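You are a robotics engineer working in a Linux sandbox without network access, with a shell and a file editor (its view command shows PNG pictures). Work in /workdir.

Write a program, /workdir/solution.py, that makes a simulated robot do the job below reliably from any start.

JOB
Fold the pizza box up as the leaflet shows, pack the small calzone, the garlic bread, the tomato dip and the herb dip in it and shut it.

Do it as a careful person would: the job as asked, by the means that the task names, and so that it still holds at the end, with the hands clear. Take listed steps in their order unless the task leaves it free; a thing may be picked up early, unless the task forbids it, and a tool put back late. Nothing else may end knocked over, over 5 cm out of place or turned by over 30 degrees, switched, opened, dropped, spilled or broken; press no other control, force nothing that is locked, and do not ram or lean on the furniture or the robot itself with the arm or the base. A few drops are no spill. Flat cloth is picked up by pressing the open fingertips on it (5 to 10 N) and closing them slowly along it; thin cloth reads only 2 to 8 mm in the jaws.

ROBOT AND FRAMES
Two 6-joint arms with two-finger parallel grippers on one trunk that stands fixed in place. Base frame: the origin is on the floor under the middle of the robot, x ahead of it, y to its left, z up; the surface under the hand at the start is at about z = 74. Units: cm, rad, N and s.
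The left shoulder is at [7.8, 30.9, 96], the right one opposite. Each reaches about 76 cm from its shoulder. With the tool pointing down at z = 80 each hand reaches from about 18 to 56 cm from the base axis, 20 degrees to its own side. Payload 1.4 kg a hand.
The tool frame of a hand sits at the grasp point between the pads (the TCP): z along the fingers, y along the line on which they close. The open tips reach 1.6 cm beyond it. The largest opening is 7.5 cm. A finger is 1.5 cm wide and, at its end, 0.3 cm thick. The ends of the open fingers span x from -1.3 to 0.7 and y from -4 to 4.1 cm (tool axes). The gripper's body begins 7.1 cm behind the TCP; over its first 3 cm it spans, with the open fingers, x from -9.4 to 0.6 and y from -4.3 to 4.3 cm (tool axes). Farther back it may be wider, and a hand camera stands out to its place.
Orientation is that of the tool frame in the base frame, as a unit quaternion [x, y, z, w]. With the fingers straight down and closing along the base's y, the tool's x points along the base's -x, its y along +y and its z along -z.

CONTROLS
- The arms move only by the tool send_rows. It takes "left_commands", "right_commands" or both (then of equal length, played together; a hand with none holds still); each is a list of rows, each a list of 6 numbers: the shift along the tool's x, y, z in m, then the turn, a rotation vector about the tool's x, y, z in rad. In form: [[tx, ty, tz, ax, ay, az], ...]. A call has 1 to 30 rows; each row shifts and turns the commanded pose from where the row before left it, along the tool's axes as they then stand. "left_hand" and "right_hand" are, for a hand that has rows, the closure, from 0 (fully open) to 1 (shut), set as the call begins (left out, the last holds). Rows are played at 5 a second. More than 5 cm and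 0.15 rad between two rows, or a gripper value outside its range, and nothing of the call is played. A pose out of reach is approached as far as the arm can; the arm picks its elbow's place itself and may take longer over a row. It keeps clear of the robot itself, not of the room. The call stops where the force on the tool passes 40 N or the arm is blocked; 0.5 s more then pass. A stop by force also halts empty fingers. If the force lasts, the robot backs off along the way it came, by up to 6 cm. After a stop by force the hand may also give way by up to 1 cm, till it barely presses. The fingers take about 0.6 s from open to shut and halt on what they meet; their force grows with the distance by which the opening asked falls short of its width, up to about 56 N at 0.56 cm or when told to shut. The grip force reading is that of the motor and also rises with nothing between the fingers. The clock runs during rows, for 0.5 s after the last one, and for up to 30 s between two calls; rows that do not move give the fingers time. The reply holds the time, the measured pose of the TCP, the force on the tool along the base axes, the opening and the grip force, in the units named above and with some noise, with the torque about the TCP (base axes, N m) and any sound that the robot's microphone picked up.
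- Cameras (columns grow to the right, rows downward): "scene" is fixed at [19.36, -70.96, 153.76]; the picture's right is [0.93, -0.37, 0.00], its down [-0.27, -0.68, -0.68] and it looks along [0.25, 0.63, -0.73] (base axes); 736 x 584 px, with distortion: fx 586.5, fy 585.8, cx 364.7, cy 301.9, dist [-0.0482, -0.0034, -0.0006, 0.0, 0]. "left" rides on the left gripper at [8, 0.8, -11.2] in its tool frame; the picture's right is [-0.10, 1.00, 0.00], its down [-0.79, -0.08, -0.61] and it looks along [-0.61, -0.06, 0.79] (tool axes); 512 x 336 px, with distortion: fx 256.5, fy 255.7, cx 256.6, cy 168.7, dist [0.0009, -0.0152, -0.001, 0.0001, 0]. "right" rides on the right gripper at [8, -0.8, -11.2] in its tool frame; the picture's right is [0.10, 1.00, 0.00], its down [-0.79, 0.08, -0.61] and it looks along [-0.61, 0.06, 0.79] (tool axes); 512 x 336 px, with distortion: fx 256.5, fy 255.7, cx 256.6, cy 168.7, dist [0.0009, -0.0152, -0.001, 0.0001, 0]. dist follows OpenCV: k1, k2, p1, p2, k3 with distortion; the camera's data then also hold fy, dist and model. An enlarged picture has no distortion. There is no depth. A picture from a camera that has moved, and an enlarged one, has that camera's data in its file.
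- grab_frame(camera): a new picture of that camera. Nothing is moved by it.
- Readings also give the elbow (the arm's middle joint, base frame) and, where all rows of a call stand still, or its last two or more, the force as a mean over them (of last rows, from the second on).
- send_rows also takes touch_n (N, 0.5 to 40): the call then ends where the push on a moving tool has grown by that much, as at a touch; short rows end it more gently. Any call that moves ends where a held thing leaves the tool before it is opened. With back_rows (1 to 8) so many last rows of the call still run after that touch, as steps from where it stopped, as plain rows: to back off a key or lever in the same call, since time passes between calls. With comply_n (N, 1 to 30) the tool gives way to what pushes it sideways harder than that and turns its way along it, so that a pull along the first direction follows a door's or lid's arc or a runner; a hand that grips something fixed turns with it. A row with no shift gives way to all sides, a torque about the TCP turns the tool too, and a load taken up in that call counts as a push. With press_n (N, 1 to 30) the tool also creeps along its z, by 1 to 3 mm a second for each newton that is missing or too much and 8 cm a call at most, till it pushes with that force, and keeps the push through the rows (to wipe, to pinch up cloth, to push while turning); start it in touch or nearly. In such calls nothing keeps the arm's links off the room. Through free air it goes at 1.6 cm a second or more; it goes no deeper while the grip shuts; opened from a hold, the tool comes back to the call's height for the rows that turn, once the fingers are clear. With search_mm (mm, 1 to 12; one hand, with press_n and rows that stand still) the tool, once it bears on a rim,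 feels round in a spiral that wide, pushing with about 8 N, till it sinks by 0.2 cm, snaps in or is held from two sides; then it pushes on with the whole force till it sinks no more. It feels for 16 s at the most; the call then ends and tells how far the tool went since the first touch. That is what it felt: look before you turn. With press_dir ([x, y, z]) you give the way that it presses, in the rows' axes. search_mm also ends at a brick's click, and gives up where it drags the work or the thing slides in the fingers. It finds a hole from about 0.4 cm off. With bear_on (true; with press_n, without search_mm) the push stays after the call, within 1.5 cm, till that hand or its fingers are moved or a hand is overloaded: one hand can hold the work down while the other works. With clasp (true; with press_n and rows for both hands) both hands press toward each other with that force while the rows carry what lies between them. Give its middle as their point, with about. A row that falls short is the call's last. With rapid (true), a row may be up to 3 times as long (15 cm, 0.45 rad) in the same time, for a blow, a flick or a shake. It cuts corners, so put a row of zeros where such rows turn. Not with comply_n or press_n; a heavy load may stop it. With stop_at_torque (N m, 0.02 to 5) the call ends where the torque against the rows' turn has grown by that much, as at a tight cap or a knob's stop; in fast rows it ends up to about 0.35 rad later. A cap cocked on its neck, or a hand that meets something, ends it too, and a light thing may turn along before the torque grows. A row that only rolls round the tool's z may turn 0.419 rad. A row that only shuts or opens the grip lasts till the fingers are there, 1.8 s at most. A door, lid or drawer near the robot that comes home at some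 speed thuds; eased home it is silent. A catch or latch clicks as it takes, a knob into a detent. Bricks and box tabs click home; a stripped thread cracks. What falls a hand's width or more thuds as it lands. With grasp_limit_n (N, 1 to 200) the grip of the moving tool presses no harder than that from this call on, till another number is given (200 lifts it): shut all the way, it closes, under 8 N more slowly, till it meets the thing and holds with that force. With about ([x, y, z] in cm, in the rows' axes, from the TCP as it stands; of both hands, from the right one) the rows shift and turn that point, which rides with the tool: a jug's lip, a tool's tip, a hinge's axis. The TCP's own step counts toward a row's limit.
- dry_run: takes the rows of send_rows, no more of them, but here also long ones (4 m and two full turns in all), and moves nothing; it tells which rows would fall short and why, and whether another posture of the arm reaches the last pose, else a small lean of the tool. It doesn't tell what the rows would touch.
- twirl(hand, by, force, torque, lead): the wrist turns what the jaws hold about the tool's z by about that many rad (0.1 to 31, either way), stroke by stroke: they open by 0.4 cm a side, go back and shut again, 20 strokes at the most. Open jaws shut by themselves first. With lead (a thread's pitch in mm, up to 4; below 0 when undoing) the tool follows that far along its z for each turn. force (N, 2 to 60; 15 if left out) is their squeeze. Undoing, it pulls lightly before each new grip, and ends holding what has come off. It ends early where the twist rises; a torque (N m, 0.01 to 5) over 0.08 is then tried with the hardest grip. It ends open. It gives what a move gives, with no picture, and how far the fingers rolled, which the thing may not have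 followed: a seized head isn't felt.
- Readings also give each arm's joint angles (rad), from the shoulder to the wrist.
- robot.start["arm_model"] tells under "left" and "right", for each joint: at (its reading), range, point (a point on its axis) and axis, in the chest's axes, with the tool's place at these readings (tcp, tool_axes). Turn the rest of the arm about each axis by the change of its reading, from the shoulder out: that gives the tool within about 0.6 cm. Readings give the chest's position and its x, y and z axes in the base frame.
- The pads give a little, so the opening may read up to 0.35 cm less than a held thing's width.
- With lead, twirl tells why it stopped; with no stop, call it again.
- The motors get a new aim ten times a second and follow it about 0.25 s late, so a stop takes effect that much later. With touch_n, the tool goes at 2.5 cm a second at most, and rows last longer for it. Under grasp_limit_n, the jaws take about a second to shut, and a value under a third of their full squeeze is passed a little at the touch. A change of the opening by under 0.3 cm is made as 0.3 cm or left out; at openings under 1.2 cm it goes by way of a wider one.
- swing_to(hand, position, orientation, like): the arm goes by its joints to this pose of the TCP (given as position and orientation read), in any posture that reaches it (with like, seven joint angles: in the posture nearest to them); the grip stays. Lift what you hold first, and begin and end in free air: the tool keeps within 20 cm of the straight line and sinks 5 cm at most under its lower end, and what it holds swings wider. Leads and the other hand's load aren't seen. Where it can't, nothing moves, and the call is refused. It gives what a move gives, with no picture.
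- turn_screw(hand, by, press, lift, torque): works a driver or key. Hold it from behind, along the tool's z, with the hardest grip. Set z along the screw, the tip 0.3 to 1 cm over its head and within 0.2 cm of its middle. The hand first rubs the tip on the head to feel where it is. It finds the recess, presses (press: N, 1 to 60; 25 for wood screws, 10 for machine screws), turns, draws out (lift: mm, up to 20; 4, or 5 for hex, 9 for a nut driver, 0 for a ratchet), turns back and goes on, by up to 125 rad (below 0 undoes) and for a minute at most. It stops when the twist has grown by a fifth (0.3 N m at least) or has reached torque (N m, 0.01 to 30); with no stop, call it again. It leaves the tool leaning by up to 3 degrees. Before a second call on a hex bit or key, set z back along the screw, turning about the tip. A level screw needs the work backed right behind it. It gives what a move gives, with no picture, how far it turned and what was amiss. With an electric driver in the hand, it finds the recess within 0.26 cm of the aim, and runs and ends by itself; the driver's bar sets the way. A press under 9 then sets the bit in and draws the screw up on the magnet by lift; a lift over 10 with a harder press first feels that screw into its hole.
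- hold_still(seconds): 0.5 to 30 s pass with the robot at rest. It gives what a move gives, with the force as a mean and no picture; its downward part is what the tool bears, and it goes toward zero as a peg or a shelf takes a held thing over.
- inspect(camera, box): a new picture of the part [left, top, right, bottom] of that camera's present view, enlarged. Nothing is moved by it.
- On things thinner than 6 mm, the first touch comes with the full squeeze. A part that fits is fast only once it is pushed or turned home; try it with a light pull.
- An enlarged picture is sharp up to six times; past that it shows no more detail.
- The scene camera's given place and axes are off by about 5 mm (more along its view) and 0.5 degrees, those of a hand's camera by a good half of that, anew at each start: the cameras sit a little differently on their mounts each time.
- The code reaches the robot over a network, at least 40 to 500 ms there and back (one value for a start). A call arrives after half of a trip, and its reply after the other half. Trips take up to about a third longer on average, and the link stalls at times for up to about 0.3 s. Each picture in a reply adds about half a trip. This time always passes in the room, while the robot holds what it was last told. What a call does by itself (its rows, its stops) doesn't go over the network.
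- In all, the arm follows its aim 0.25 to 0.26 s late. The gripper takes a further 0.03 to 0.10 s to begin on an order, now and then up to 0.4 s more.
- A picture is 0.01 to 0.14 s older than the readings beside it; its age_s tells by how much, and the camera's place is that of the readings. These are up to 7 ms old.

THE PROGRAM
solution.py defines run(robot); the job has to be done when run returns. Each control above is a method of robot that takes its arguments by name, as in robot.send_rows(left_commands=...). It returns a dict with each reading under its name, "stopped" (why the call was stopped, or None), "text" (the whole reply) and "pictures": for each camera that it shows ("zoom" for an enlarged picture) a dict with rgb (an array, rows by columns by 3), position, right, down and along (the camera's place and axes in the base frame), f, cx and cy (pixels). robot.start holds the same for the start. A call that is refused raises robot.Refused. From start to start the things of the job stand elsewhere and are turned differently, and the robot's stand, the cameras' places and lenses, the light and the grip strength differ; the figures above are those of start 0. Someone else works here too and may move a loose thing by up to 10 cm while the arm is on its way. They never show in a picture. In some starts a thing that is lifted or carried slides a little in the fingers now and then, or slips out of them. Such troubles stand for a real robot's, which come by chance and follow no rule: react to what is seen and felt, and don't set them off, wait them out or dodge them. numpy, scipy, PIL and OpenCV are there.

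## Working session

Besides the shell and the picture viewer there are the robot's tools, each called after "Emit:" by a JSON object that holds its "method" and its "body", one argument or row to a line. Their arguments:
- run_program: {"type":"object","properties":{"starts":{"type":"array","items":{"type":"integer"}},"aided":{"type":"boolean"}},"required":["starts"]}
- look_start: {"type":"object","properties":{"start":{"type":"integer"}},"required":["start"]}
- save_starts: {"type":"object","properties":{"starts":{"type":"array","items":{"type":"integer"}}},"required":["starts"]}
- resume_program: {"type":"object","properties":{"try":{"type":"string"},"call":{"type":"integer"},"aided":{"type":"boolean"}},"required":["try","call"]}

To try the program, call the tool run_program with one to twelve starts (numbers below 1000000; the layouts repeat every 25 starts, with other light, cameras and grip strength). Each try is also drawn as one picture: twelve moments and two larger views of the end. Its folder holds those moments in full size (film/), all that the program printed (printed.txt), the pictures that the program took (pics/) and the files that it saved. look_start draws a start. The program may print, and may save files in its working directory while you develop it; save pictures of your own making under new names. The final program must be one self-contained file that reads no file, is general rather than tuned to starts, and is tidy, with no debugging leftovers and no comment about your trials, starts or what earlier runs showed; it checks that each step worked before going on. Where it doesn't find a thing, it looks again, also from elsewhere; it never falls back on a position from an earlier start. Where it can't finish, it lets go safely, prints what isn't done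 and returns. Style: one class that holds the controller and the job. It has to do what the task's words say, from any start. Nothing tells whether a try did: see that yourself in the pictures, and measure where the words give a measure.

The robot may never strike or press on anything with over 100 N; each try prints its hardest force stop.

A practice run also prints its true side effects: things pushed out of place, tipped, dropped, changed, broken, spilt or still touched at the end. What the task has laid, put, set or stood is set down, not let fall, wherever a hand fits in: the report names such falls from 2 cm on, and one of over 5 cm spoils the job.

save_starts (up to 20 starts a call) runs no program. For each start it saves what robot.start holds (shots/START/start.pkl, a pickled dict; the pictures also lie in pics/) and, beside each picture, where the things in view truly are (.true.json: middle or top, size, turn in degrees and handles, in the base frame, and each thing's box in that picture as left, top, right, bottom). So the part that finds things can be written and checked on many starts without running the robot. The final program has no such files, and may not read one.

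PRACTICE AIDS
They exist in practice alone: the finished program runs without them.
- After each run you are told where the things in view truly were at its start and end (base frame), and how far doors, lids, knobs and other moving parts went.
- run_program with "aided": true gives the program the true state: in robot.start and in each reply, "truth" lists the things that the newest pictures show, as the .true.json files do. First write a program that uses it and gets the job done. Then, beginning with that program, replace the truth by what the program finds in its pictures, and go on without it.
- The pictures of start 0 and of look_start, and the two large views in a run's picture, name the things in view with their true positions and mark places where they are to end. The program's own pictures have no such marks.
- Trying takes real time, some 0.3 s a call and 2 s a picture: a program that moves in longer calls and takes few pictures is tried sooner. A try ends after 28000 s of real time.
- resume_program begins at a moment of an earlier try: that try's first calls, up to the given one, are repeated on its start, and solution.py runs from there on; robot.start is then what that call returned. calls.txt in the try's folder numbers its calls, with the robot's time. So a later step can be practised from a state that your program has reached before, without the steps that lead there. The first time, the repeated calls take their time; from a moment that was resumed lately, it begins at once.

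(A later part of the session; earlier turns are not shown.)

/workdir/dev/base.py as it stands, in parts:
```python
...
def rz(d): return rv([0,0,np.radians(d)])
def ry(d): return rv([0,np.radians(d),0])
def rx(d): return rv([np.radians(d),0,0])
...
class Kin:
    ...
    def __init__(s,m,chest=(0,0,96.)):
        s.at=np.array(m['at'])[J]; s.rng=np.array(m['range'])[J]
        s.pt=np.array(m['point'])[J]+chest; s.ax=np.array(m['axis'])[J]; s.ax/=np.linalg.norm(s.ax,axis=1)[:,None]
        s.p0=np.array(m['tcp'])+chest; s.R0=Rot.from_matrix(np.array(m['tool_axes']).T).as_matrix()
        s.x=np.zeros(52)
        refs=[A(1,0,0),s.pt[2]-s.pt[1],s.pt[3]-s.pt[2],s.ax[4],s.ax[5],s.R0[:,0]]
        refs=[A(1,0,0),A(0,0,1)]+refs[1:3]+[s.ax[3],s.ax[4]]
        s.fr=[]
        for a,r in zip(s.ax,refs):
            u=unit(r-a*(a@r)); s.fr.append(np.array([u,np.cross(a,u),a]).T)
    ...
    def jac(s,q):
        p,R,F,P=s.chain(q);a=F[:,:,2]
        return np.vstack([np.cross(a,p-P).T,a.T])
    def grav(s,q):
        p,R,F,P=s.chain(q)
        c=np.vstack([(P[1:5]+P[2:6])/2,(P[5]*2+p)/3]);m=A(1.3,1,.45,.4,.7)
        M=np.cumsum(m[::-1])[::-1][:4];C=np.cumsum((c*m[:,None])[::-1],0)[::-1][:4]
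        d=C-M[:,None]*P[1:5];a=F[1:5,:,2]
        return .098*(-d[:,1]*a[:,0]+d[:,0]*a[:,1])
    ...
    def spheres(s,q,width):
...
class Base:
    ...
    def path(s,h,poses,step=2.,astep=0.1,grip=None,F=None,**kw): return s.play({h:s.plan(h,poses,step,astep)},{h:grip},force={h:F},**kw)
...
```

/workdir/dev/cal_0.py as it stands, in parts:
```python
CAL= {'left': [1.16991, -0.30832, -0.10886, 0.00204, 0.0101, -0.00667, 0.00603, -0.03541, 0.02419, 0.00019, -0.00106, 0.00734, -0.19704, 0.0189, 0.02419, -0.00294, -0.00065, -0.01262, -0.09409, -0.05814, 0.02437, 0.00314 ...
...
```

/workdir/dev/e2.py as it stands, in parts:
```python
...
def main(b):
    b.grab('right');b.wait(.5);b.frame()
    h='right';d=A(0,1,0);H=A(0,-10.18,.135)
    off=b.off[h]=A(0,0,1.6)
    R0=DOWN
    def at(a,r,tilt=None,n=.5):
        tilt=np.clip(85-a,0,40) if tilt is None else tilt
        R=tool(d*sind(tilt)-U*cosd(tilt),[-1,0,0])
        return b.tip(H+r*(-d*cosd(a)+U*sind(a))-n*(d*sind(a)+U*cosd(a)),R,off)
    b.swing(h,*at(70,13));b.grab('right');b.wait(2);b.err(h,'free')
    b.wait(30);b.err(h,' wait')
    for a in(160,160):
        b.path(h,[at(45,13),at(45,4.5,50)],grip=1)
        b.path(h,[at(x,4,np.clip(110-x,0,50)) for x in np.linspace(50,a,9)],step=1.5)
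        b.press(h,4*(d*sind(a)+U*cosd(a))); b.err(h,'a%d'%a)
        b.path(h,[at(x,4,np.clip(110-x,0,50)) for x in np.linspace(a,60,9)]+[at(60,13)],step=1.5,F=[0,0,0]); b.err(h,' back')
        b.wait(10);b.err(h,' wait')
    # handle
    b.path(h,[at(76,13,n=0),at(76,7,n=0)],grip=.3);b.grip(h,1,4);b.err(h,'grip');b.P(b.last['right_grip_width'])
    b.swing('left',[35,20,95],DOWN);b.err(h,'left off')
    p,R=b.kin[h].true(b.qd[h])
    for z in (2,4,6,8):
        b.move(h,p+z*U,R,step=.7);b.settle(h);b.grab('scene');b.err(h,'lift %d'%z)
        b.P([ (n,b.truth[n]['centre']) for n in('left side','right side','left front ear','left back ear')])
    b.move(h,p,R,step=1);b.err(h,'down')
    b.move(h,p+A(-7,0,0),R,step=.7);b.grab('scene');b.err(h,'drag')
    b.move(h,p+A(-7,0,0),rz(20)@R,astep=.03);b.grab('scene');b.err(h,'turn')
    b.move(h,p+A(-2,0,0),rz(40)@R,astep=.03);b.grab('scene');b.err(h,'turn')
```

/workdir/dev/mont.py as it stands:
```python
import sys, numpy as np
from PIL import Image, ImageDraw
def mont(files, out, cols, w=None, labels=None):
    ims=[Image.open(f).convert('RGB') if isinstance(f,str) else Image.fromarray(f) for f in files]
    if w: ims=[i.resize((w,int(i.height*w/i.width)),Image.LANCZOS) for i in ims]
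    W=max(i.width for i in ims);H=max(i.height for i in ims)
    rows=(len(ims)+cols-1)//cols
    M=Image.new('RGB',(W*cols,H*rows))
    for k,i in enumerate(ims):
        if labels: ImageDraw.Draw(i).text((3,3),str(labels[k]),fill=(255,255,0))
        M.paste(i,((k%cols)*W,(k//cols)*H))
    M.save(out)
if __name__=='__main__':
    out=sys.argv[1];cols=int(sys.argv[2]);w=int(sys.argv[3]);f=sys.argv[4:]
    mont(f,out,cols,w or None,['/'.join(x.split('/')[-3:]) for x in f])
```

View /workdir/tmp/m.jpg

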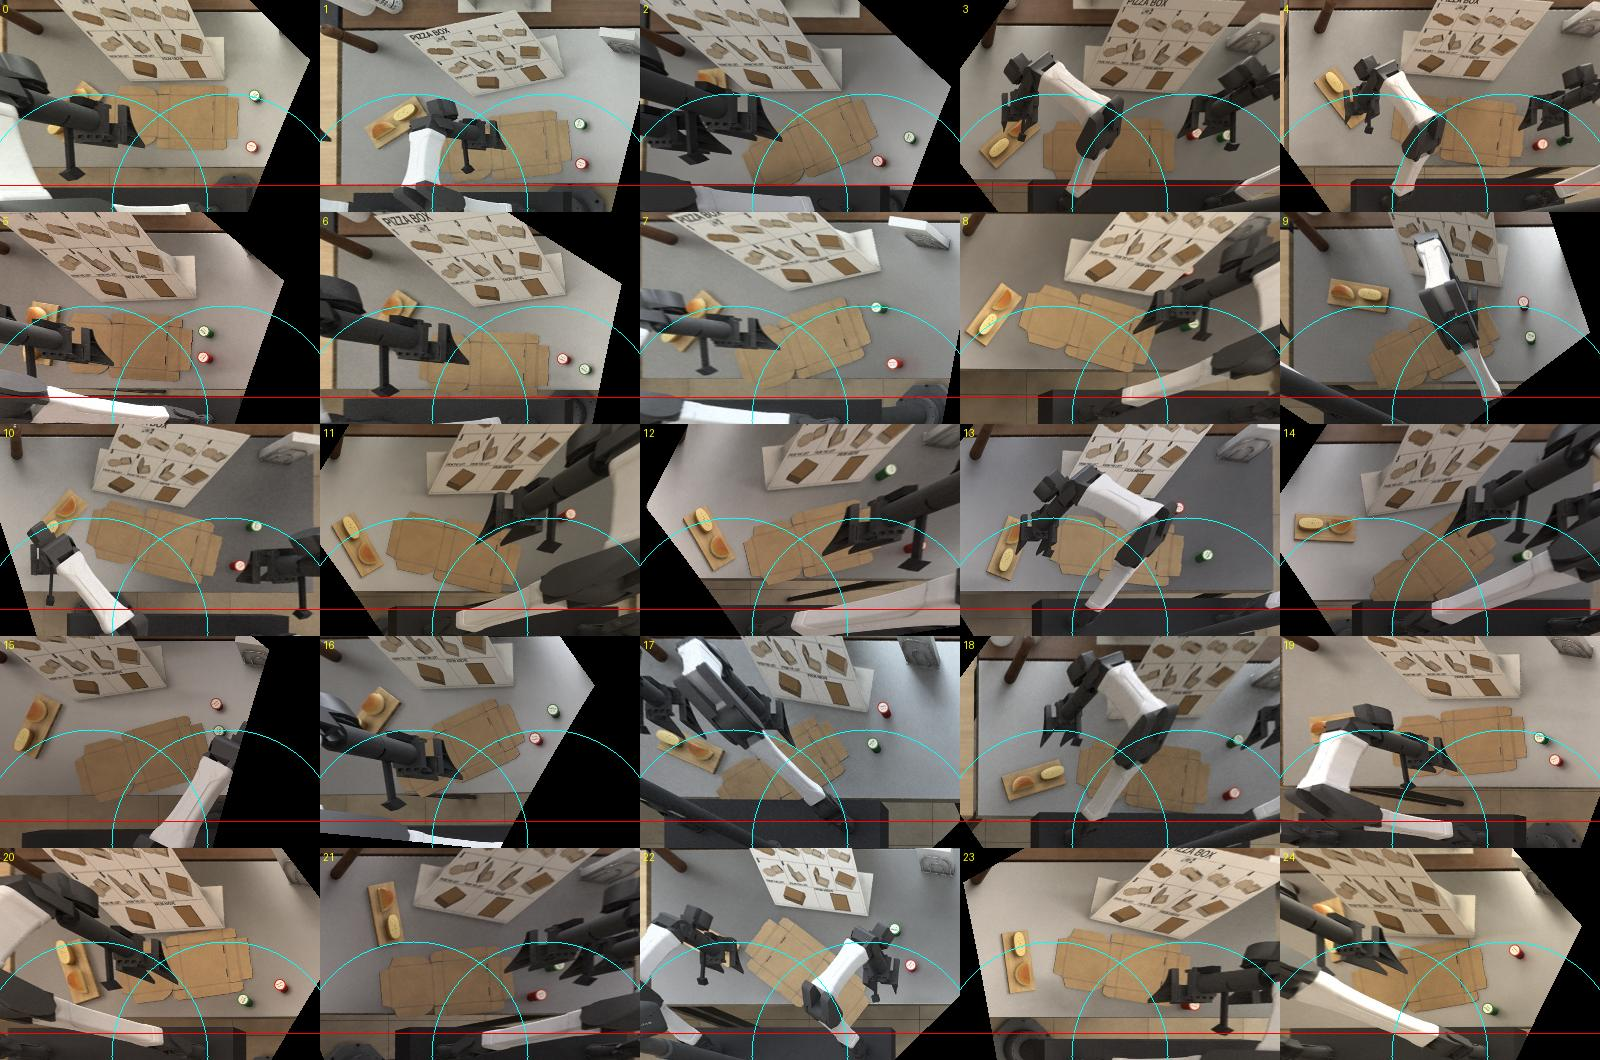

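```bash
cd /workdir && cat dev/fit0.py dev/cal0.py dev/cal1.py; ls tmp pics | head -40; ls runs/003_start0/pics runs/004_start0/pics | grep png | head -30
```

```text
import sys; sys.path.insert(0,'/workdir/dev')
from cam import *
from base0 import *
HALF=[(0,-20.4),(3.55,-20.4),(3.75,-20.7),(6.85,-20.7),(7.08,-20.4),(9.05,-20.4),(9.4,-15.1),(9.8,-15.1),None,(9.98,-15.77),(13.25,-15.77),(14.35,-13.75),(14.35,-9.9),(14.52,-9.9),(14.52,9.9),(14.35,9.9),(14.35,13.5),(13.28,15.53),(9.98,15.53),None,(10.95,16.7),(11.7,17.6),(12.4,18.7),(13.3,20.35),(13.3,32.25),(9.27,33.75),None,(8.72,34.45),(7.55,38.57),(0,38.57)]
def outline(step=0.5):
    P=[];N=[]
    for a,b in zip(HALF,HALF[1:]):
        if a is None or b is None: continue
        a=np.array(a);b=np.array(b);L=np.linalg.norm(b-a)
        if L<0.6: continue
        n=max(1,int(L/step));t=(b-a)/L
        for k in range(n):
            p=a+(b-a)*(k+.5)/n
            for s in(1,-1): P.append([s*p[0],p[1],0.28]);N.append([s*t[1],-t[0],0])
    return np.array(P),np.array(N)
OP,ON=outline()
def chroma(rgb):
    f=cv2.GaussianBlur(rgb.astype(np.float32),(0,0),0.8)
    return (f[...,0]-f[...,2]),f.max(-1)
def withpose(p,pos,R):
    q=dict(p);q['position']=pos;q['right'],q['down'],q['along']=R.T;return q
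def camR(p): return Rot.from_matrix(np.array([p['right'],p['down'],p['along']]).T).as_matrix()
def fitcam(p,box,dbg=None):
    Rb=rv([0,0,box[2]]);P=OP@Rb.T+[box[0],box[1],74];N=ON@Rb.T
    C,V=chroma(p['rgb']);h,w=C.shape
    Cn=C/(V+10)
    pos=p['position'].copy();R=camR(p);pos0=pos.copy();R0=R.copy()
    for rad in(40,40,30,20,12,8,5,4,3,3):
        q=withpose(p,pos,R);uv=project(q,P)
        T=np.cross(N,[0,0,1]);t=project(q,P+.05*T)-uv;t/=np.linalg.norm(t,axis=1)[:,None];n=np.c_[t[:,1],-t[:,0]]
        n*=np.sign(((project(q,P+.05*N)-uv)*n).sum(1))[:,None]
        dcam=(P-pos)@R
        ok=(dcam[:,2]>2)&(np.abs(dcam[:,:2]/dcam[:,2:]).max(1)<1.2)&(uv[:,0]>3)&(uv[:,0]<w-4)&(uv[:,1]>3)&(uv[:,1]<h-4)
        s=np.arange(-rad-3,rad+3.1,.5);G=(uv[:,None]+s[None,:,None]*n[:,None]).astype(np.float32)
        c,v,cn=[cv2.remap(a,G[...,0],G[...,1],cv2.INTER_LINEAR,borderMode=cv2.BORDER_REPLICATE) for a in(C,V,Cn)]
        g=(c[:,4:-8]-c[:,8:-4])*(v[:,12:]>0.5*v[:,:-12])*(cn[:,:-12]>.25)*(cn[:,12:]<cn[:,:-12]-.12)
        k=g.argmax(1);ok&=g.max(1)>8;d=s[6:-6][k]
        if ok.sum()<25: return None
        tgt=uv+d[:,None]*n
        for it in range(4):
            def res(x): return ((project(withpose(p,pos+x[:3],rv(x[3:])@R),P[ok])-tgt[ok])*n[ok]).sum(1)
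            r=res(np.zeros(6));Jm=np.array([(res(np.eye(6)[i]*1e-4)-r)/1e-4 for i in range(6)]).T
            sc=max(.5,rad/4);wt=1/(1+(r/sc)**2)/sc**2
            pr=np.array([1/1.5]*3+[1/.1]*3)**2*(10 if rad>10 else 1)
            H=Jm.T@(Jm*wt[:,None])+np.diag(pr)
            x=-np.linalg.solve(H,Jm.T@(wt*r)+pr*np.r_[pos-pos0,logR(R@R0.T)])
            pos=pos+x[:3];R=rv(x[3:])@R
    if dbg is not None:
        im=p['rgb'].copy()
        for u,o in zip(project(withpose(p,pos,R),P),ok):
            if abs(u).max()<1e4: cv2.circle(im,tuple(np.round(u).astype(int).tolist()),1,(0,255,0) if o else (255,0,0),-1)
        dbg.append(im)
    return pos,R,(np.abs(r)<1).sum(),np.median(np.abs(r)),np.sqrt(np.diag(np.linalg.inv(H)))
if __name__=='__main__':
    import json
    from mont import mont
    box=json.load(open('dev/poses.json'))['0']
    for run in sys.argv[1:]:
        st,log=pickle.load(open(run+'/log.pkl','rb'));dbg=[];data=[]
        for kind,cmd,r in log:
            if kind!='grab': continue
            h=list(r['pictures'])[0];p=r['pictures'][h]
            if 'left_position' not in r: r=prev(log,r) if 0 else [x[2] for x in log[:[id(y[2]) for y in log].index(id(r))] if 'left_position' in x[2]][-1]
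            f=fitcam(p,box,dbg)
            if f is None: continue
            K=Kin(st['arm_model'][h]);q=np.array(r[h+'_joint angles'])[J]
            tp=np.array(r[h+'_position']);dR=f[1]@camR(p).T
            tt=f[0]+dR@(tp-p['position'])
            pp,RR,Jm,_=K.fk(q,True)
            dq=np.linalg.solve(Jm,np.r_[tt-tp,logR(dR)])
            if f[2]>60 and f[4][:3].max()<.15:
                print(h[0],'q',q,'dTCP',tt-tp,'rot',np.degrees(logR(dR)).round(1),'dq',(dq*1000).round().astype(int),f[2],'%.2f'%f[3])
                data.append((h,q,tp,tt,dR,K.ik(*cmd[h],q)[0],pp-tp))
        pickle.dump((st['arm_model'],data),open(run+'/cal.pkl','wb'))
        mont(dbg[::4],'tmp/m.jpg',4,400)
import sys; sys.path.insert(0,'/workdir/dev')
from base0 import *
def sk(v): return np.array([[0,-v[2],v[1]],[v[2],0,-v[0]],[-v[1],v[0],0]])
for run in sys.argv[1:]:
    am,data=pickle.load(open(run+'/cal.pkl','rb'))
    for hh in('right','left'):
        K=Kin(am[hh]);blocks={k:[] for k in('off','mount','sag','lash','base')};y=[]
        for h,q,tp,tt,dR,qc,e in data:
            if h!=hh: continue
            p,R,Jm,P=K.fk(q,True)
            blocks['off'].append(Jm*.03)
            M=np.zeros((6,6));M[:3,:3]=R*.3;M[3:,3:]=R*.006;blocks['mount'].append(M)
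            coms=[(P[1]+P[2])/2,(P[2]+P[3])/2,(P[4]+P[3])/2,(P[5]+P[4])/2,(P[5]*2+p)/3];ms=[1.3,1.,.45,.4,.7]
            tq=np.array([sum(m*9.8*np.cross((c-P[j])/100,[0,0,-1])@Jm[3:,j] for i,(c,m) in enumerate(zip(coms,ms)) if i+1>=j) for j in range(6)])
            blocks['sag'].append(Jm*tq*.01)
            blocks['lash'].append(Jm*np.sign(qc-q)*.005)
            M=np.eye(6);M[:3,3:]=-sk(p-[47,-14,74]);blocks['base'].append(M*[.5,.5,.5,.01,.01,.01])
            y.append(np.r_[tt-tp,logR(dR)])
        W=np.tile([1/.07]*3+[1/.003]*3,len(y));y=np.concatenate(y)
        print(run,hh,'fk err',np.abs([d[6] for d in data if d[0]==hh]).max(0))
        for ks in(['off','mount'],['off','mount','sag'],['off','mount','sag','lash'],['off','mount','base'],['off','mount','sag','lash','base']):
            A=np.hstack([np.vstack(blocks[k]) for k in ks]);Aw=A*W[:,None]
            x=np.linalg.solve(Aw.T@Aw+np.eye(A.shape[1]),Aw.T@(y*W));r=(y-A@x).reshape(-1,6)
            print('  ',len(ks),ks[-1],r[:,:3].std(0),np.degrees(r[:,3:].std(0)),' | '.join(' '.join('%.1f'%v for v in x[i:i+6]) for i in range(0,len(x),6)))
import sys; sys.path.insert(0,'/workdir/dev')
from base import *
am,data=pickle.load(open(sys.argv[1]+'/cal.pkl','rb'));cal={}
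for hh in HANDS:
    K=Kin(am[hh]);W=A(*[1/.07]*3,*[1/.003]*3)
    for it in range(5):
        H=np.diag(1/K.PRIOR**2);g=-H@K.x;rs=[]
        for h,q,tp,tt,dR,qc,e in data:
            if h!=hh: continue
            p,R,B=K.true(q,np.sign(qc-q),True);r=np.r_[tt-p,logR(dR@K.fk(q)[1]@R.T)];rs.append(r)
            B=B*W[:,None];H+=B.T@B;g+=B.T@(r*W)
        K.x+=np.linalg.solve(H,g)
    print(hh,np.std(rs,0)*[1,1,1,57,57,57],(K.x/K.PRIOR).round(1),file=sys.stderr)
    cal[hh]=K.x.round(5).tolist()
print('CAL=',cal)
print('AM=',am)
pics:

tmp:
blank.jpg
leaf.jpg
m.jpg
000_left.png
000_right.png
000_scene.png
001_zoom.png
002_zoom.png
004_right.png
005_scene.png
006_zoom.png
007_zoom.png
008_zoom.png
009_zoom.png
000_left.png
000_right.png
000_scene.png
002_zoom.png
003_zoom.png
004_zoom.png
005_zoom.png
006_zoom.png
007_zoom.png
008_zoom.png
009_zoom.png
010_zoom.png
011_zoom.png
012_zoom.png
013_zoom.png
014_zoom.png
016_zoom.png
017_zoom.png
018_zoom.png
```

View /workdir/tmp/leaf.jpg

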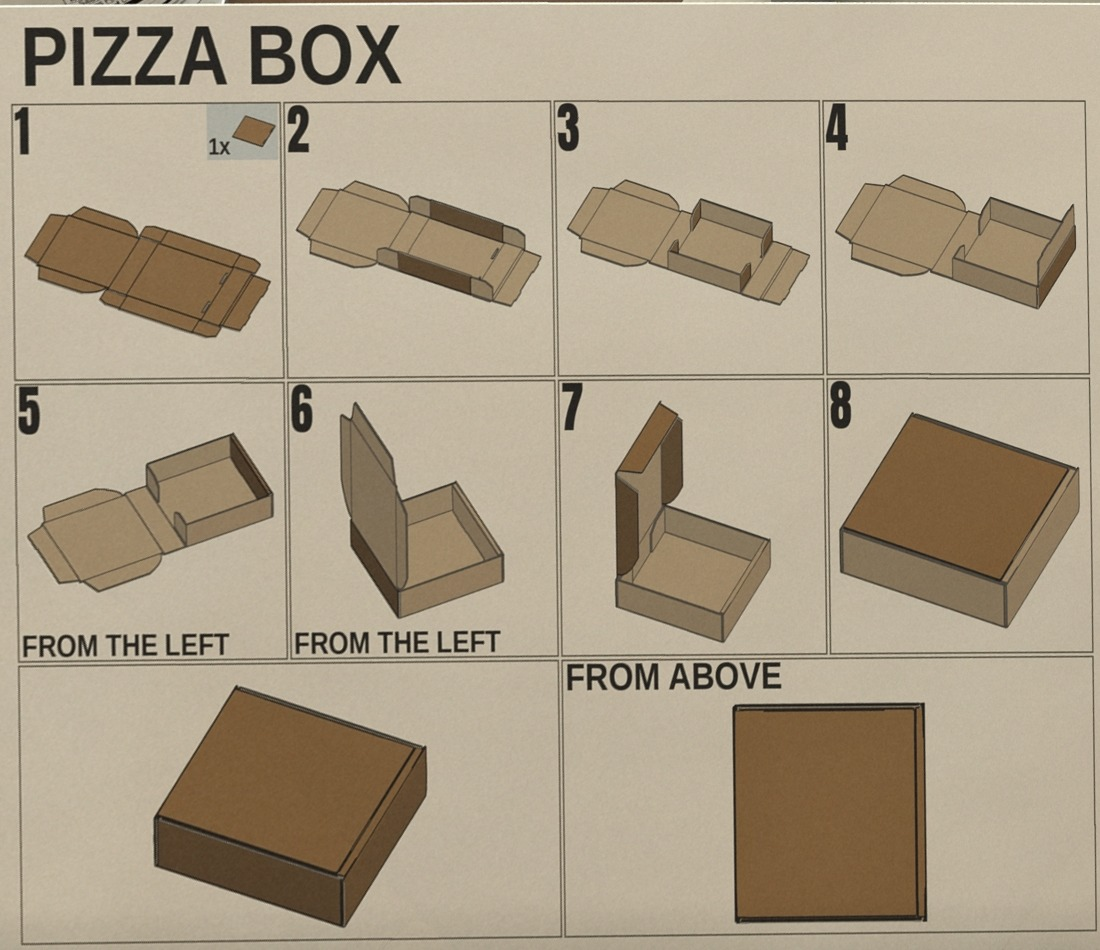

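```bash
cd /workdir && python3 dev/mont.py tmp/m.jpg 3 520 shots/{8,10,12,16,19,23}/pics/000_scene.png
```

```text
(no output)
```

View /workdir/tmp/m.jpg

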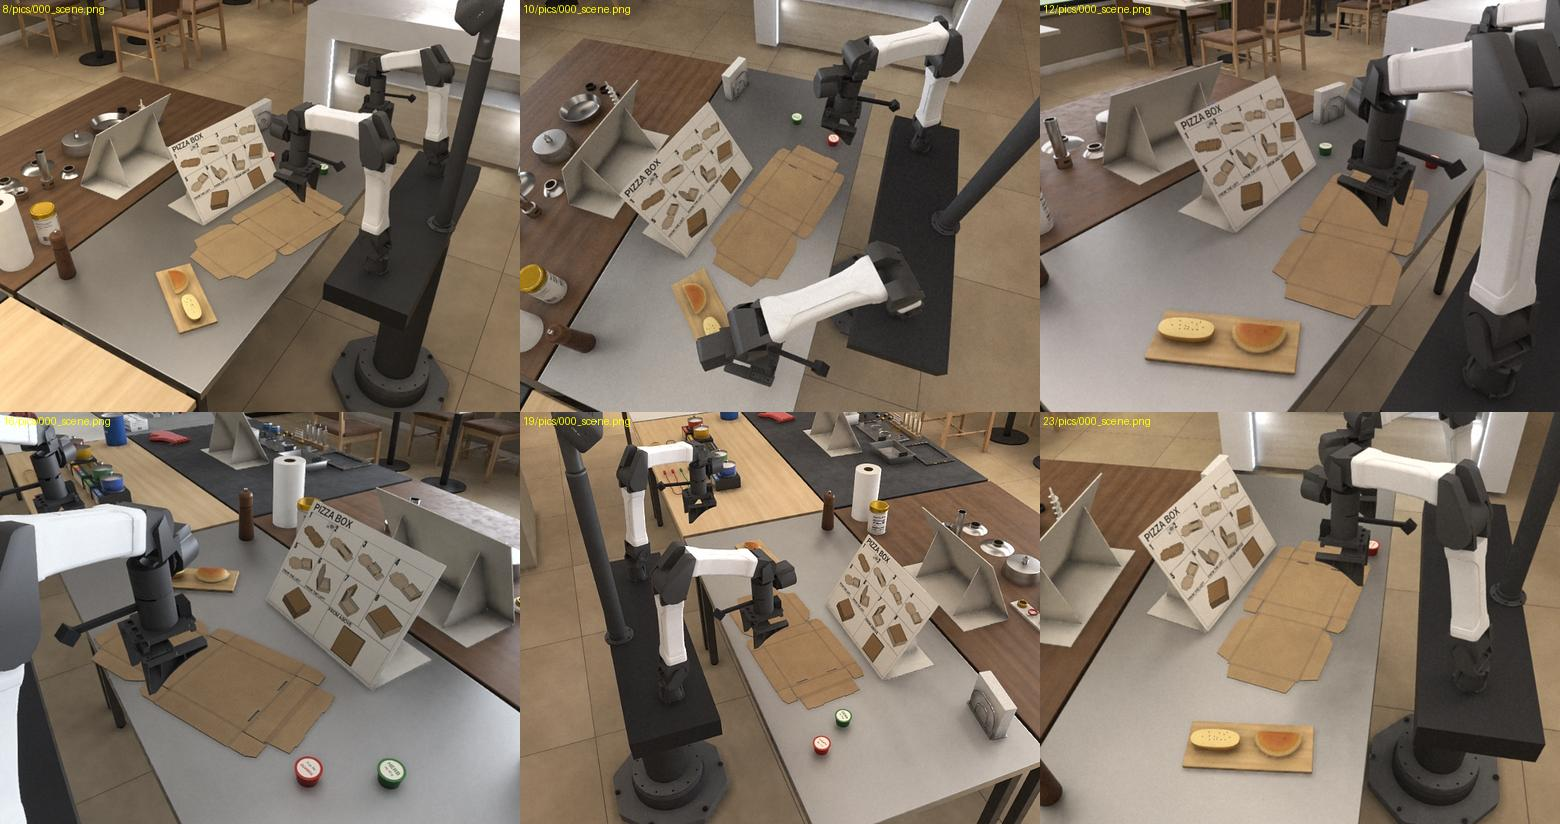

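```bash
mkdir -p /workdir/src && cd /workdir && cat > src/a_geom.py <<'E'
"""Folds the pizza box, packs it and shuts it. Lengths in cm, angles in degrees, joints in rad."""
import itertools
from types import SimpleNamespace

import cv2
import numpy as np
from scipy.sparse.csgraph import dijkstra
from scipy.spatial.distance import cdist
from scipy.spatial.transform import Rotation

HANDS = ('left', 'right')
OTHER = {'left': 'right', 'right': 'left'}
TABLE = 74.0
EX, EY, UP = np.eye(3)


# ---------------------------------------------------------------- poses (4 x 4 matrices)

def vec(*values):
    return np.array(values, float)


def unit(v):
    return v / np.linalg.norm(v, axis=-1, keepdims=True)


def cos(degrees):
    return np.cos(np.radians(degrees))


def sin(degrees):
    return np.sin(np.radians(degrees))


def shift(*offset):
    pose = np.eye(4)
    pose[:3, 3] = np.ravel(offset)
    return pose


def spin(rotvec, about=(0, 0, 0)):
    """The turn by one or many rotation vectors (rad) about a point."""
    pose = np.tile(np.eye(4), np.shape(rotvec)[:-1] + (1, 1))
    pose[..., :3, :3] = Rotation.from_rotvec(rotvec).as_matrix()
    pose[..., :3, 3] = about - pose[..., :3, :3] @ about
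    return pose


def turn(axis, degrees, about=(0, 0, 0)):
    return spin(np.radians(degrees) * axis, about)


def rotvec_of(pose):
    return Rotation.from_matrix(pose[..., :3, :3]).as_rotvec()


def apply(pose, points):
    return np.asarray(points) @ pose[:3, :3].T + pose[:3, 3]


def on_table(x, y, yaw=0.0):
    return shift(x, y, TABLE) @ turn(UP, yaw)


def yaw_of(pose):
    return np.degrees(np.arctan2(pose[1, 0], pose[0, 0]))


def difference(a, b):
    """Shift and rotation vector, in the base axes, that lead from pose a to pose b."""
    return np.concatenate([b[..., :3, 3] - a[..., :3, 3], rotvec_of(b @ np.linalg.inv(a))], -1)


def nudge(pose, step):
    return shift(step[:3]) @ spin(step[3:], pose[:3, 3]) @ pose


# ---------------------------------------------------------------- the arms

JOINTS = [0, 1, 3, 4, 5, 6]  # the third of the seven readings is no joint
STIFFNESS = vec(80, 80, 80, 10, 10, 10) * 100  # N cm per rad
FRICTION = vec(6.5, 30, 19, 20.5, 17, 13) / 1000  # how far a moving joint trails its aim
TIP = 1.6  # the fingertips lie this far beyond the TCP
OPEN = 7.5
# The hand as balls in the tool frame: x, z, radius for a finger; x, y, z, radius for the rest.
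FINGER_BALLS = vec(
    (0, 1.3, .3), (0, .5, .35), (-1.2, .5, .35), (0, -.5, .4), (-1.2, -.5, .4), (-2.4, -.5, .4),
    (-.1, -1.8, .65), (-1.8, -1.8, .65), (-3.5, -1.8, .65),
    (-.3, -3.2, .95), (-2.2, -3.2, .95), (-4, -3.2, .95), (-5.7, -3.5, .95),
    (-.5, -5, 1.4), (-2.5, -5, 1.4), (-4.5, -5, 1.4), (-6.7, -4.7, 1.4), (-8.8, -4.8, 1.4))
PALM_BALLS = vec(
    *[(x, y, -7.5, 1.7) for x in (-8, -5.6, -3.2, -.8) for y in (-3, 0, 3)],
    *[(-4.4, 0, z, 3.1) for z in (-10.5, -13.5, -16.5)], (-8.3, 0, -10.5, 2),
    (1, 0, -11.7, 1), (3.3, 0, -11.7, 1), (5.6, 0, -11.7, 1), (8.6, 0, -11.7, 2.4))


def arm_from(model, chest):
    """The geometry of an arm from its entry in arm_model."""
    arm = SimpleNamespace(at=np.array(model['at'])[JOINTS], tool=shift(model['tcp'] + chest))
    arm.low, arm.high = np.array(model['range'])[JOINTS].T
    point = arm.point = np.array(model['point'])[JOINTS] + chest
    axis = arm.axis = unit(np.array(model['axis'])[JOINTS])
    arm.tool[:3, :3] = Rotation.from_matrix(np.transpose(model['tool_axes'])).as_matrix()
    wrist = point[4] + axis[4] * ((point[5] - point[4]) @ axis[4])
    arm.wrist = apply(np.linalg.inv(arm.tool), wrist)
    arm.flaws = np.tile(np.eye(4), (6, 1, 1))
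    arm.sag = np.zeros(4)
    fore = apply(spin(axis[2] * .24), unit(point[3] - point[2]))
    out = unit(point[4] - wrist)
    rods = [(1, point[1], point[2], 4.3, 7),
            (1, point[2] - 1.5 * axis[2], point[2] + 1.5 * axis[2], 5, 2),
            (2, point[3] - 21 * fore, point[3] - 18 * fore, 5, 2),
            (2, point[3] - 15 * fore, point[3], 3.8, 6),
            (2, point[3] - 1.5 * axis[2], point[3] + 1.5 * axis[2], 3.9, 2),
            (3, wrist + 4.5 * out, wrist + 7.5 * out, 3.8, 2),
            (3, (point[3] + point[4]) / 2, point[4], 3.8, 1)]
    arm.ball_link = [link for link, _, _, _, count in rods for _ in range(count)]
    arm.balls = vec(*[(*p, r) for _, a, b, r, count in rods for p in np.linspace(a, b, count)])
    return arm


def links(arm, q, flawed=False):
    """For each row of joint angles, how the six links have moved from the model's posture."""
    q = np.atleast_2d(q)
    pose, poses = np.eye(4), []
    for i in range(6):
        if flawed:
            pose = pose @ arm.flaws[i]
        pose = pose @ spin(np.outer(q[:, i] - arm.at[i], arm.axis[i]), arm.point[i])
        poses.append(pose)
    return np.stack(poses, 1)


def joint_lines(arm, q):
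    """Points and axes of the joints, and the pose of the tool."""
    moved = links(arm, q)
    points = np.einsum('nkij,kj->nki', moved[..., :3, :3], arm.point) + moved[..., :3, 3]
    return points, np.einsum('nkij,kj->nki', moved[..., :3, :3], arm.axis), moved[:, 5] @ arm.tool


def jacobian(arm, q, at=(0, 0, 0)):
    points, axes, tool = joint_lines(arm, q)
    place = tool[:, :3, :3] @ at + tool[:, :3, 3]
    return np.concatenate([np.cross(axes, place[:, None] - points), axes], -1).swapaxes(1, 2)


def weight_torques(arm, q):
    """The torque of the arm's own weight on joints 2 to 5 (N m)."""
    points, axes, tool = joint_lines(arm, q)
    hand = (2 * points[:, 5:] + tool[:, None, :3, 3]) / 3
    middles = np.concatenate([(points[:, 1:5] + points[:, 2:6]) / 2, hand], 1)
    masses = np.triu(np.ones((4, 5))) * vec(1.3, 1, .45, .4, .7)
    levers = masses @ middles - masses.sum(1)[:, None] * points[:, 1:5]
    return .098 * np.sum(np.cross(levers, -UP) * axes[:, 1:5], -1)


def read_pose(arm, q):
    """The tool's pose as the robot reckons it."""
    return links(arm, q)[:, 5] @ arm.tool


def true_pose(arm, q):
    """The tool's pose with the flaws that the cameras have shown."""
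    q = np.array(q, ndmin=2)
    q[:, 1:5] += weight_torques(arm, q) * arm.sag
    return links(arm, q, flawed=True)[:, 5] @ arm.tool


def solve(arm, poses):
    """Joint angles of the flawless arm for tool poses, and the reach that is left over."""
    poses = np.concatenate([[arm.tool], np.reshape(poses, (-1, 4, 4))])
    x, y, z = poses[:, :3, 0], poses[:, :3, 1], poses[:, :3, 2]
    wrist = poses[:, :3, :3] @ arm.wrist + poses[:, :3, 3] - arm.point[0]
    outward = unit(wrist * (1, 1, 0))
    across = np.cross(UP, outward)
    fifth = unit(np.cross(z, across))

    def flat(v, ahead=outward):
        return np.sum(v * ahead, -1) + 1j * v[..., 2]

    shoulder, elbow, fourth = flat(arm.point[1:4] - arm.point[0], outward[0])
    pitch = flat(fifth) / flat(fifth)[0]
    span = flat(wrist) + (fourth - flat(wrist)[0]) * pitch - shoulder
    upper, fore, length = abs(elbow - shoulder), abs(fourth - elbow), abs(span)
    rise = np.angle(span) + np.arccos(
        np.clip((upper ** 2 + length ** 2 - fore ** 2) / (2 * upper * length), -1, 1))
    slope = np.angle(span - upper * np.exp(1j * rise))
    q = np.stack([
        np.arctan2(outward[:, 1], outward[:, 0]) * arm.axis[0, 2],
        -rise, rise - slope, slope - np.angle(pitch),
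        np.arcsin(np.sum(z * across, 1)) * np.sign(arm.axis[4] @ fifth[0]),
        np.arctan2(np.sum(fifth * y, 1), -np.sum(fifth * x, 1)) * np.sign(arm.axis[5] @ z[0])], 1)
    return q[1:] - q[0] + arm.at, (upper + fore - length)[1:]


def solve_true(arm, poses):
    """Joint readings at which the real arm has its tool at these poses."""
    poses = np.reshape(poses, (-1, 4, 4))
    q = solve(arm, poses)[0]
    weight = vec(1, 1, 1, 15, 15, 15)[:, None]
    for _ in range(6):
        miss = difference(true_pose(arm, q), poses)[..., None] * weight
        slope = (jacobian(arm, q) * weight).swapaxes(1, 2)
        step = np.linalg.solve(slope @ slope.swapaxes(1, 2) + .5 * np.eye(6), slope @ miss)
        q = np.clip(q + step[..., 0].clip(-.2, .2), arm.low + .01, arm.high - .01)
    return q


def balls(arm, q, width):
    """The arm as balls: their middles for each posture, their radii and the room each likes."""
    x, z, radius = FINGER_BALLS.T
    fingers = [np.c_[x, side * (width / 2 + .8 * radius), z, radius] for side in (1, -1)]
    hand = np.vstack([PALM_BALLS] + fingers)
    middles = np.vstack([arm.balls[:, :3], apply(arm.tool, hand[:, :3])])
    moved = links(arm, q)[:, arm.ball_link + [5] * len(hand)]
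    room = np.r_[np.full(len(arm.balls), 3.0), np.clip(.25 * (TIP - hand[:, 2]), .5, 3)]
    return SimpleNamespace(
        middle=np.einsum('nkij,kj->nki', moved[..., :3, :3], middles) + moved[..., :3, 3],
        radius=np.r_[arm.balls[:, 3], hand[:, 3]], room=room,
        at_tip=np.r_[np.zeros(len(arm.balls), bool), hand[:, 2] > 0])


def block(pose, low, high):
    """An obstacle: a cuboid between two corners, given in the frame of a pose."""
    return np.linalg.inv(pose @ shift(np.add(low, high) / 2)), np.subtract(high, low) / 2


def block_distance(solid, points):
    beyond = np.abs(apply(solid[0], points)) - solid[1]
    return np.sqrt(np.square(np.maximum(beyond, 0)).sum(-1))


def finger_pose(point, tilt=0.0, lean=0.0, roll=0.0, width=0.0):
    """A tool pointing down with the tip of its -y finger at a point, closing along y.

    tilt swings the fingertips toward +y, lean toward -x, and roll turns the hand round them.
    """
    axes = np.eye(4)
    axes[:3, :3] = Rotation.from_euler('XYZ', (tilt, lean + 180, -roll), degrees=True).as_matrix()
    return shift(point + width / 2 * vec(0, cos(tilt), sin(tilt)) - TIP * axes[:3, 2]) @ axes


# ---------------------------------------------------------------- the box

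CARD = .27


def box_panels():
    """The flat blank: origin in the middle of the base, y toward the lid, z up."""
    panels = {}

    def add(name, parent, pivot, outward, corners):
        corners = np.c_[corners, np.full(len(corners), CARD / 2)]
        pivot, outward = vec(*pivot, CARD / 2), vec(*outward, 0)
        hinge = shift(pivot)
        hinge[:3, :2] = np.transpose([np.cross(UP, outward), -outward])
        panels[name] = SimpleNamespace(parent=parent, hinge=hinge, corners=corners,
                                       length=((corners - pivot) @ outward).max())

    def both(*half):
        return list(half) + [(-x, y) for x, y in reversed(half)]

    add('base', None, (0, 0), (0, -1), both((9.65, -10.18), (9.65, 10.17)))
    add('front', 'base', (0, -10.18), (0, -1), both((9.8, -15.05), (9.8, -10.18)))
    add('top', 'front', (0, -15.05), (0, -1), both((9.36, -15.75), (9.4, -15.05)))
    add('inner', 'top', (0, -15.75), (0, -1), both(
        (3.55, -20.4), (3.75, -20.7), (6.85, -20.7), (7.08, -20.4), (9.05, -20.4), (9.36, -15.75)))
    add('back', 'base', (0, 10.17), (0, 1), both((9.68, 10.17), (9.68, 15.04)))
    add('lid', 'back', (0, 15.04), (0, 1), both((9.27, 15.04), (9.27, 34.36)))
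    add('flap', 'lid', (0, 34.36), (0, 1), both((8.72, 34.36), (7.55, 38.57)))
    for name, s in (('left', -1), ('right', 1)):
        side, flip = name + ' side', vec(s, 1)
        add(side, 'base', (9.65 * s, 0), (s, 0),
            flip * [(9.65, -9.82), (14.52, -9.82), (14.52, 9.82), (9.65, 9.82)])
        add(name + ' front ear', side, (12.17 * s, -9.82), (0, -1), flip * [
            (9.98, -15.77), (13.25, -15.77), (14.35, -13.75), (14.35, -9.82), (9.98, -9.82)])
        add(name + ' back ear', side, (12.17 * s, 9.82), (0, 1), flip * [
            (9.98, 9.82), (14.35, 9.82), (14.35, 13.5), (13.28, 15.53), (9.98, 15.53)])
        add(name + ' wing', 'lid', (9.2 * s, 26.3), (s, 0), flip * [
            (9.2, 15.75), (10.1, 16.05), (10.95, 16.7), (11.7, 17.6), (12.4, 18.7), (13.3, 20.35),
            (13.3, 32.25), (9.2, 33.75)])
    return panels


PANELS = box_panels()


def panel_poses(box, folds):
    """For each panel, the pose that takes the flat blank's coordinates to where it stands."""
    poses = {None: box}
    for name, panel in PANELS.items():
        crease = turn(panel.hinge[:3, 0], -folds.get(name, 0), panel.hinge[:3, 3])
        poses[name] = poses[panel.parent] @ crease
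    return poses


def polar(along, angle, radius):
    """A point of a panel folded by an angle, in the frame of its hinge (y points inward)."""
    return vec(along, -radius * cos(angle), radius * sin(angle))


E
cat > /tmp/t.py <<'E'
import sys,pickle,time;sys.path[:0]=['src','dev']
from a_geom import *
import base as B
from cal_0 import CAL
np.set_printoptions(precision=3,suppress=True,linewidth=200)
for s in (0,7):
  st=pickle.load(open(f'shots/{s}/start.pkl','rb'))
  for h in HANDS:
    arm=arm_from(st['arm_model'][h],vec(0,0,96))
    q=np.random.default_rng(0).uniform([-1,0,.6,-1.4,.2,-2],[1,1.3,2.2,1.4,2.9,2],(2000,6))
    t=time.time();P=read_pose(arm,q);q2,m=solve(arm,P);t1=time.time()-t
    print(h,np.percentile(abs(q2-q),99,axis=0),arm.wrist,t1,m.min())
    t=time.time();b=balls(arm,q,3);print(time.time()-t)
    K=B.Kin(st['arm_model'][h]);print(abs(K.spheres(q[0],3)[:,:3]-b.middle[0]).max(),K.grav(q[0])-weight_torques(arm,q[0]),abs(K.jac(q[0])-jacobian(arm,q[0])).max())
print(finger_pose(vec(0,0,0),20,10,30)[:3,:3]-B.rx(20)@B.ry(10)@B.rz(30)@B.DOWN)
print(apply(panel_poses(np.eye(4),{'left side':90,'left front ear':90})['left front ear'],PANELS['left front ear'].corners))
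print([np.linalg.det(p.hinge) for p in PANELS.values()], st['chest position'],st['chest axes'])
E
python3 /tmp/t.py; grep -h chest shots/*/start.* 2>/dev/null | head -2; python3 -c "
import pickle
print([pickle.load(open(f'shots/{s}/start.pkl','rb'))['chest position'] for s in range(25)])"
```

```text
left [0.    0.    0.001 6.283 0.    0.   ] [ -4.397   0.002 -16.627] 0.005510091781616211 0.8327424601263687
0.0338137149810791
0.016615820630619282 [[ 0.  0.  0. -0.]] 5.684341886080802e-14
right [0.    0.    0.    6.283 0.    0.   ] [ -4.396   0.    -16.637] 0.004427433013916016 0.8344762577750444
0.023751258850097656
0.010050275343331805 [[ 0.  0.  0. -0.]] 4.263256414560601e-14
left [0.    0.    0.    6.283 0.    0.   ] [ -4.396  -0.003 -16.627] 0.0025975704193115234 0.8361461694537695
0.02972412109375
0.017094676189742586 [[0. 0. 0. 0.]] 7.815970093361102e-14
right [0.    0.    0.    6.283 0.    0.   ] [ -4.394  -0.003 -16.631] 0.003330707550048828 0.8327573347443504
0.02100682258605957
0.014179155228219997 [[ 0. -0. -0.  0.]] 8.526512829121202e-14
[[ 0.  0. -0.]
 [ 0. -0. -0.]
 [ 0.  0.  0.]]
[[-3.7   -9.82   0.465]
 [-3.7   -9.82   3.735]
 [-5.72  -9.82   4.835]
 [-9.65  -9.82   4.835]
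 [-9.65  -9.82   0.465]]
[np.float64(1.0), np.float64(1.0), np.float64(1.0), np.float64(1.0), np.float64(1.0), np.float64(1.0), np.float64(1.0), np.float64(1.0), np.float64(1.0), np.float64(1.0), np.float64(1.0), np.float64(1.0), np.float64(1.0), np.float64(1.0), np.float64(1.0)] [-0.01, 0.01, 96.01] [[1.0, 0.0, 0.0], [0.0, 1.0, 0.0], [0.0, 0.0, 1.0]]
[[0.0, -0.01, 95.98], [0.0, 0.01, 95.98], [0.01, -0.01, 95.98], [-0.01, -0.01, 96.02], [-0.02, -0.02, 96.0], [-0.0, -0.01, 96.01], [-0.01, -0.0, 96.02], [-0.01, 0.01, 96.01], [0.0, 0.02, 96.01], [0.0, 0.01, 96.0], [0.0, -0.02, 96.0], [-0.01, 0.01, 95.99], [-0.01, 0.01, 95.99], [-0.0, 0.0, 95.99], [0.0, -0.01, 96.01], [0.0, 0.01, 96.0], [-0.02, -0.0, 96.02], [0.0, -0.01, 95.99], [0.0, 0.01, 96.01], [0.0, 0.01, 95.99], [0.01, 0.01, 96.0], [-0.01, 0.0, 95.99], [-0.0, -0.03, 96.01], [0.01, 0.0, 95.98], [0.01, 0.01, 96.0]]
```

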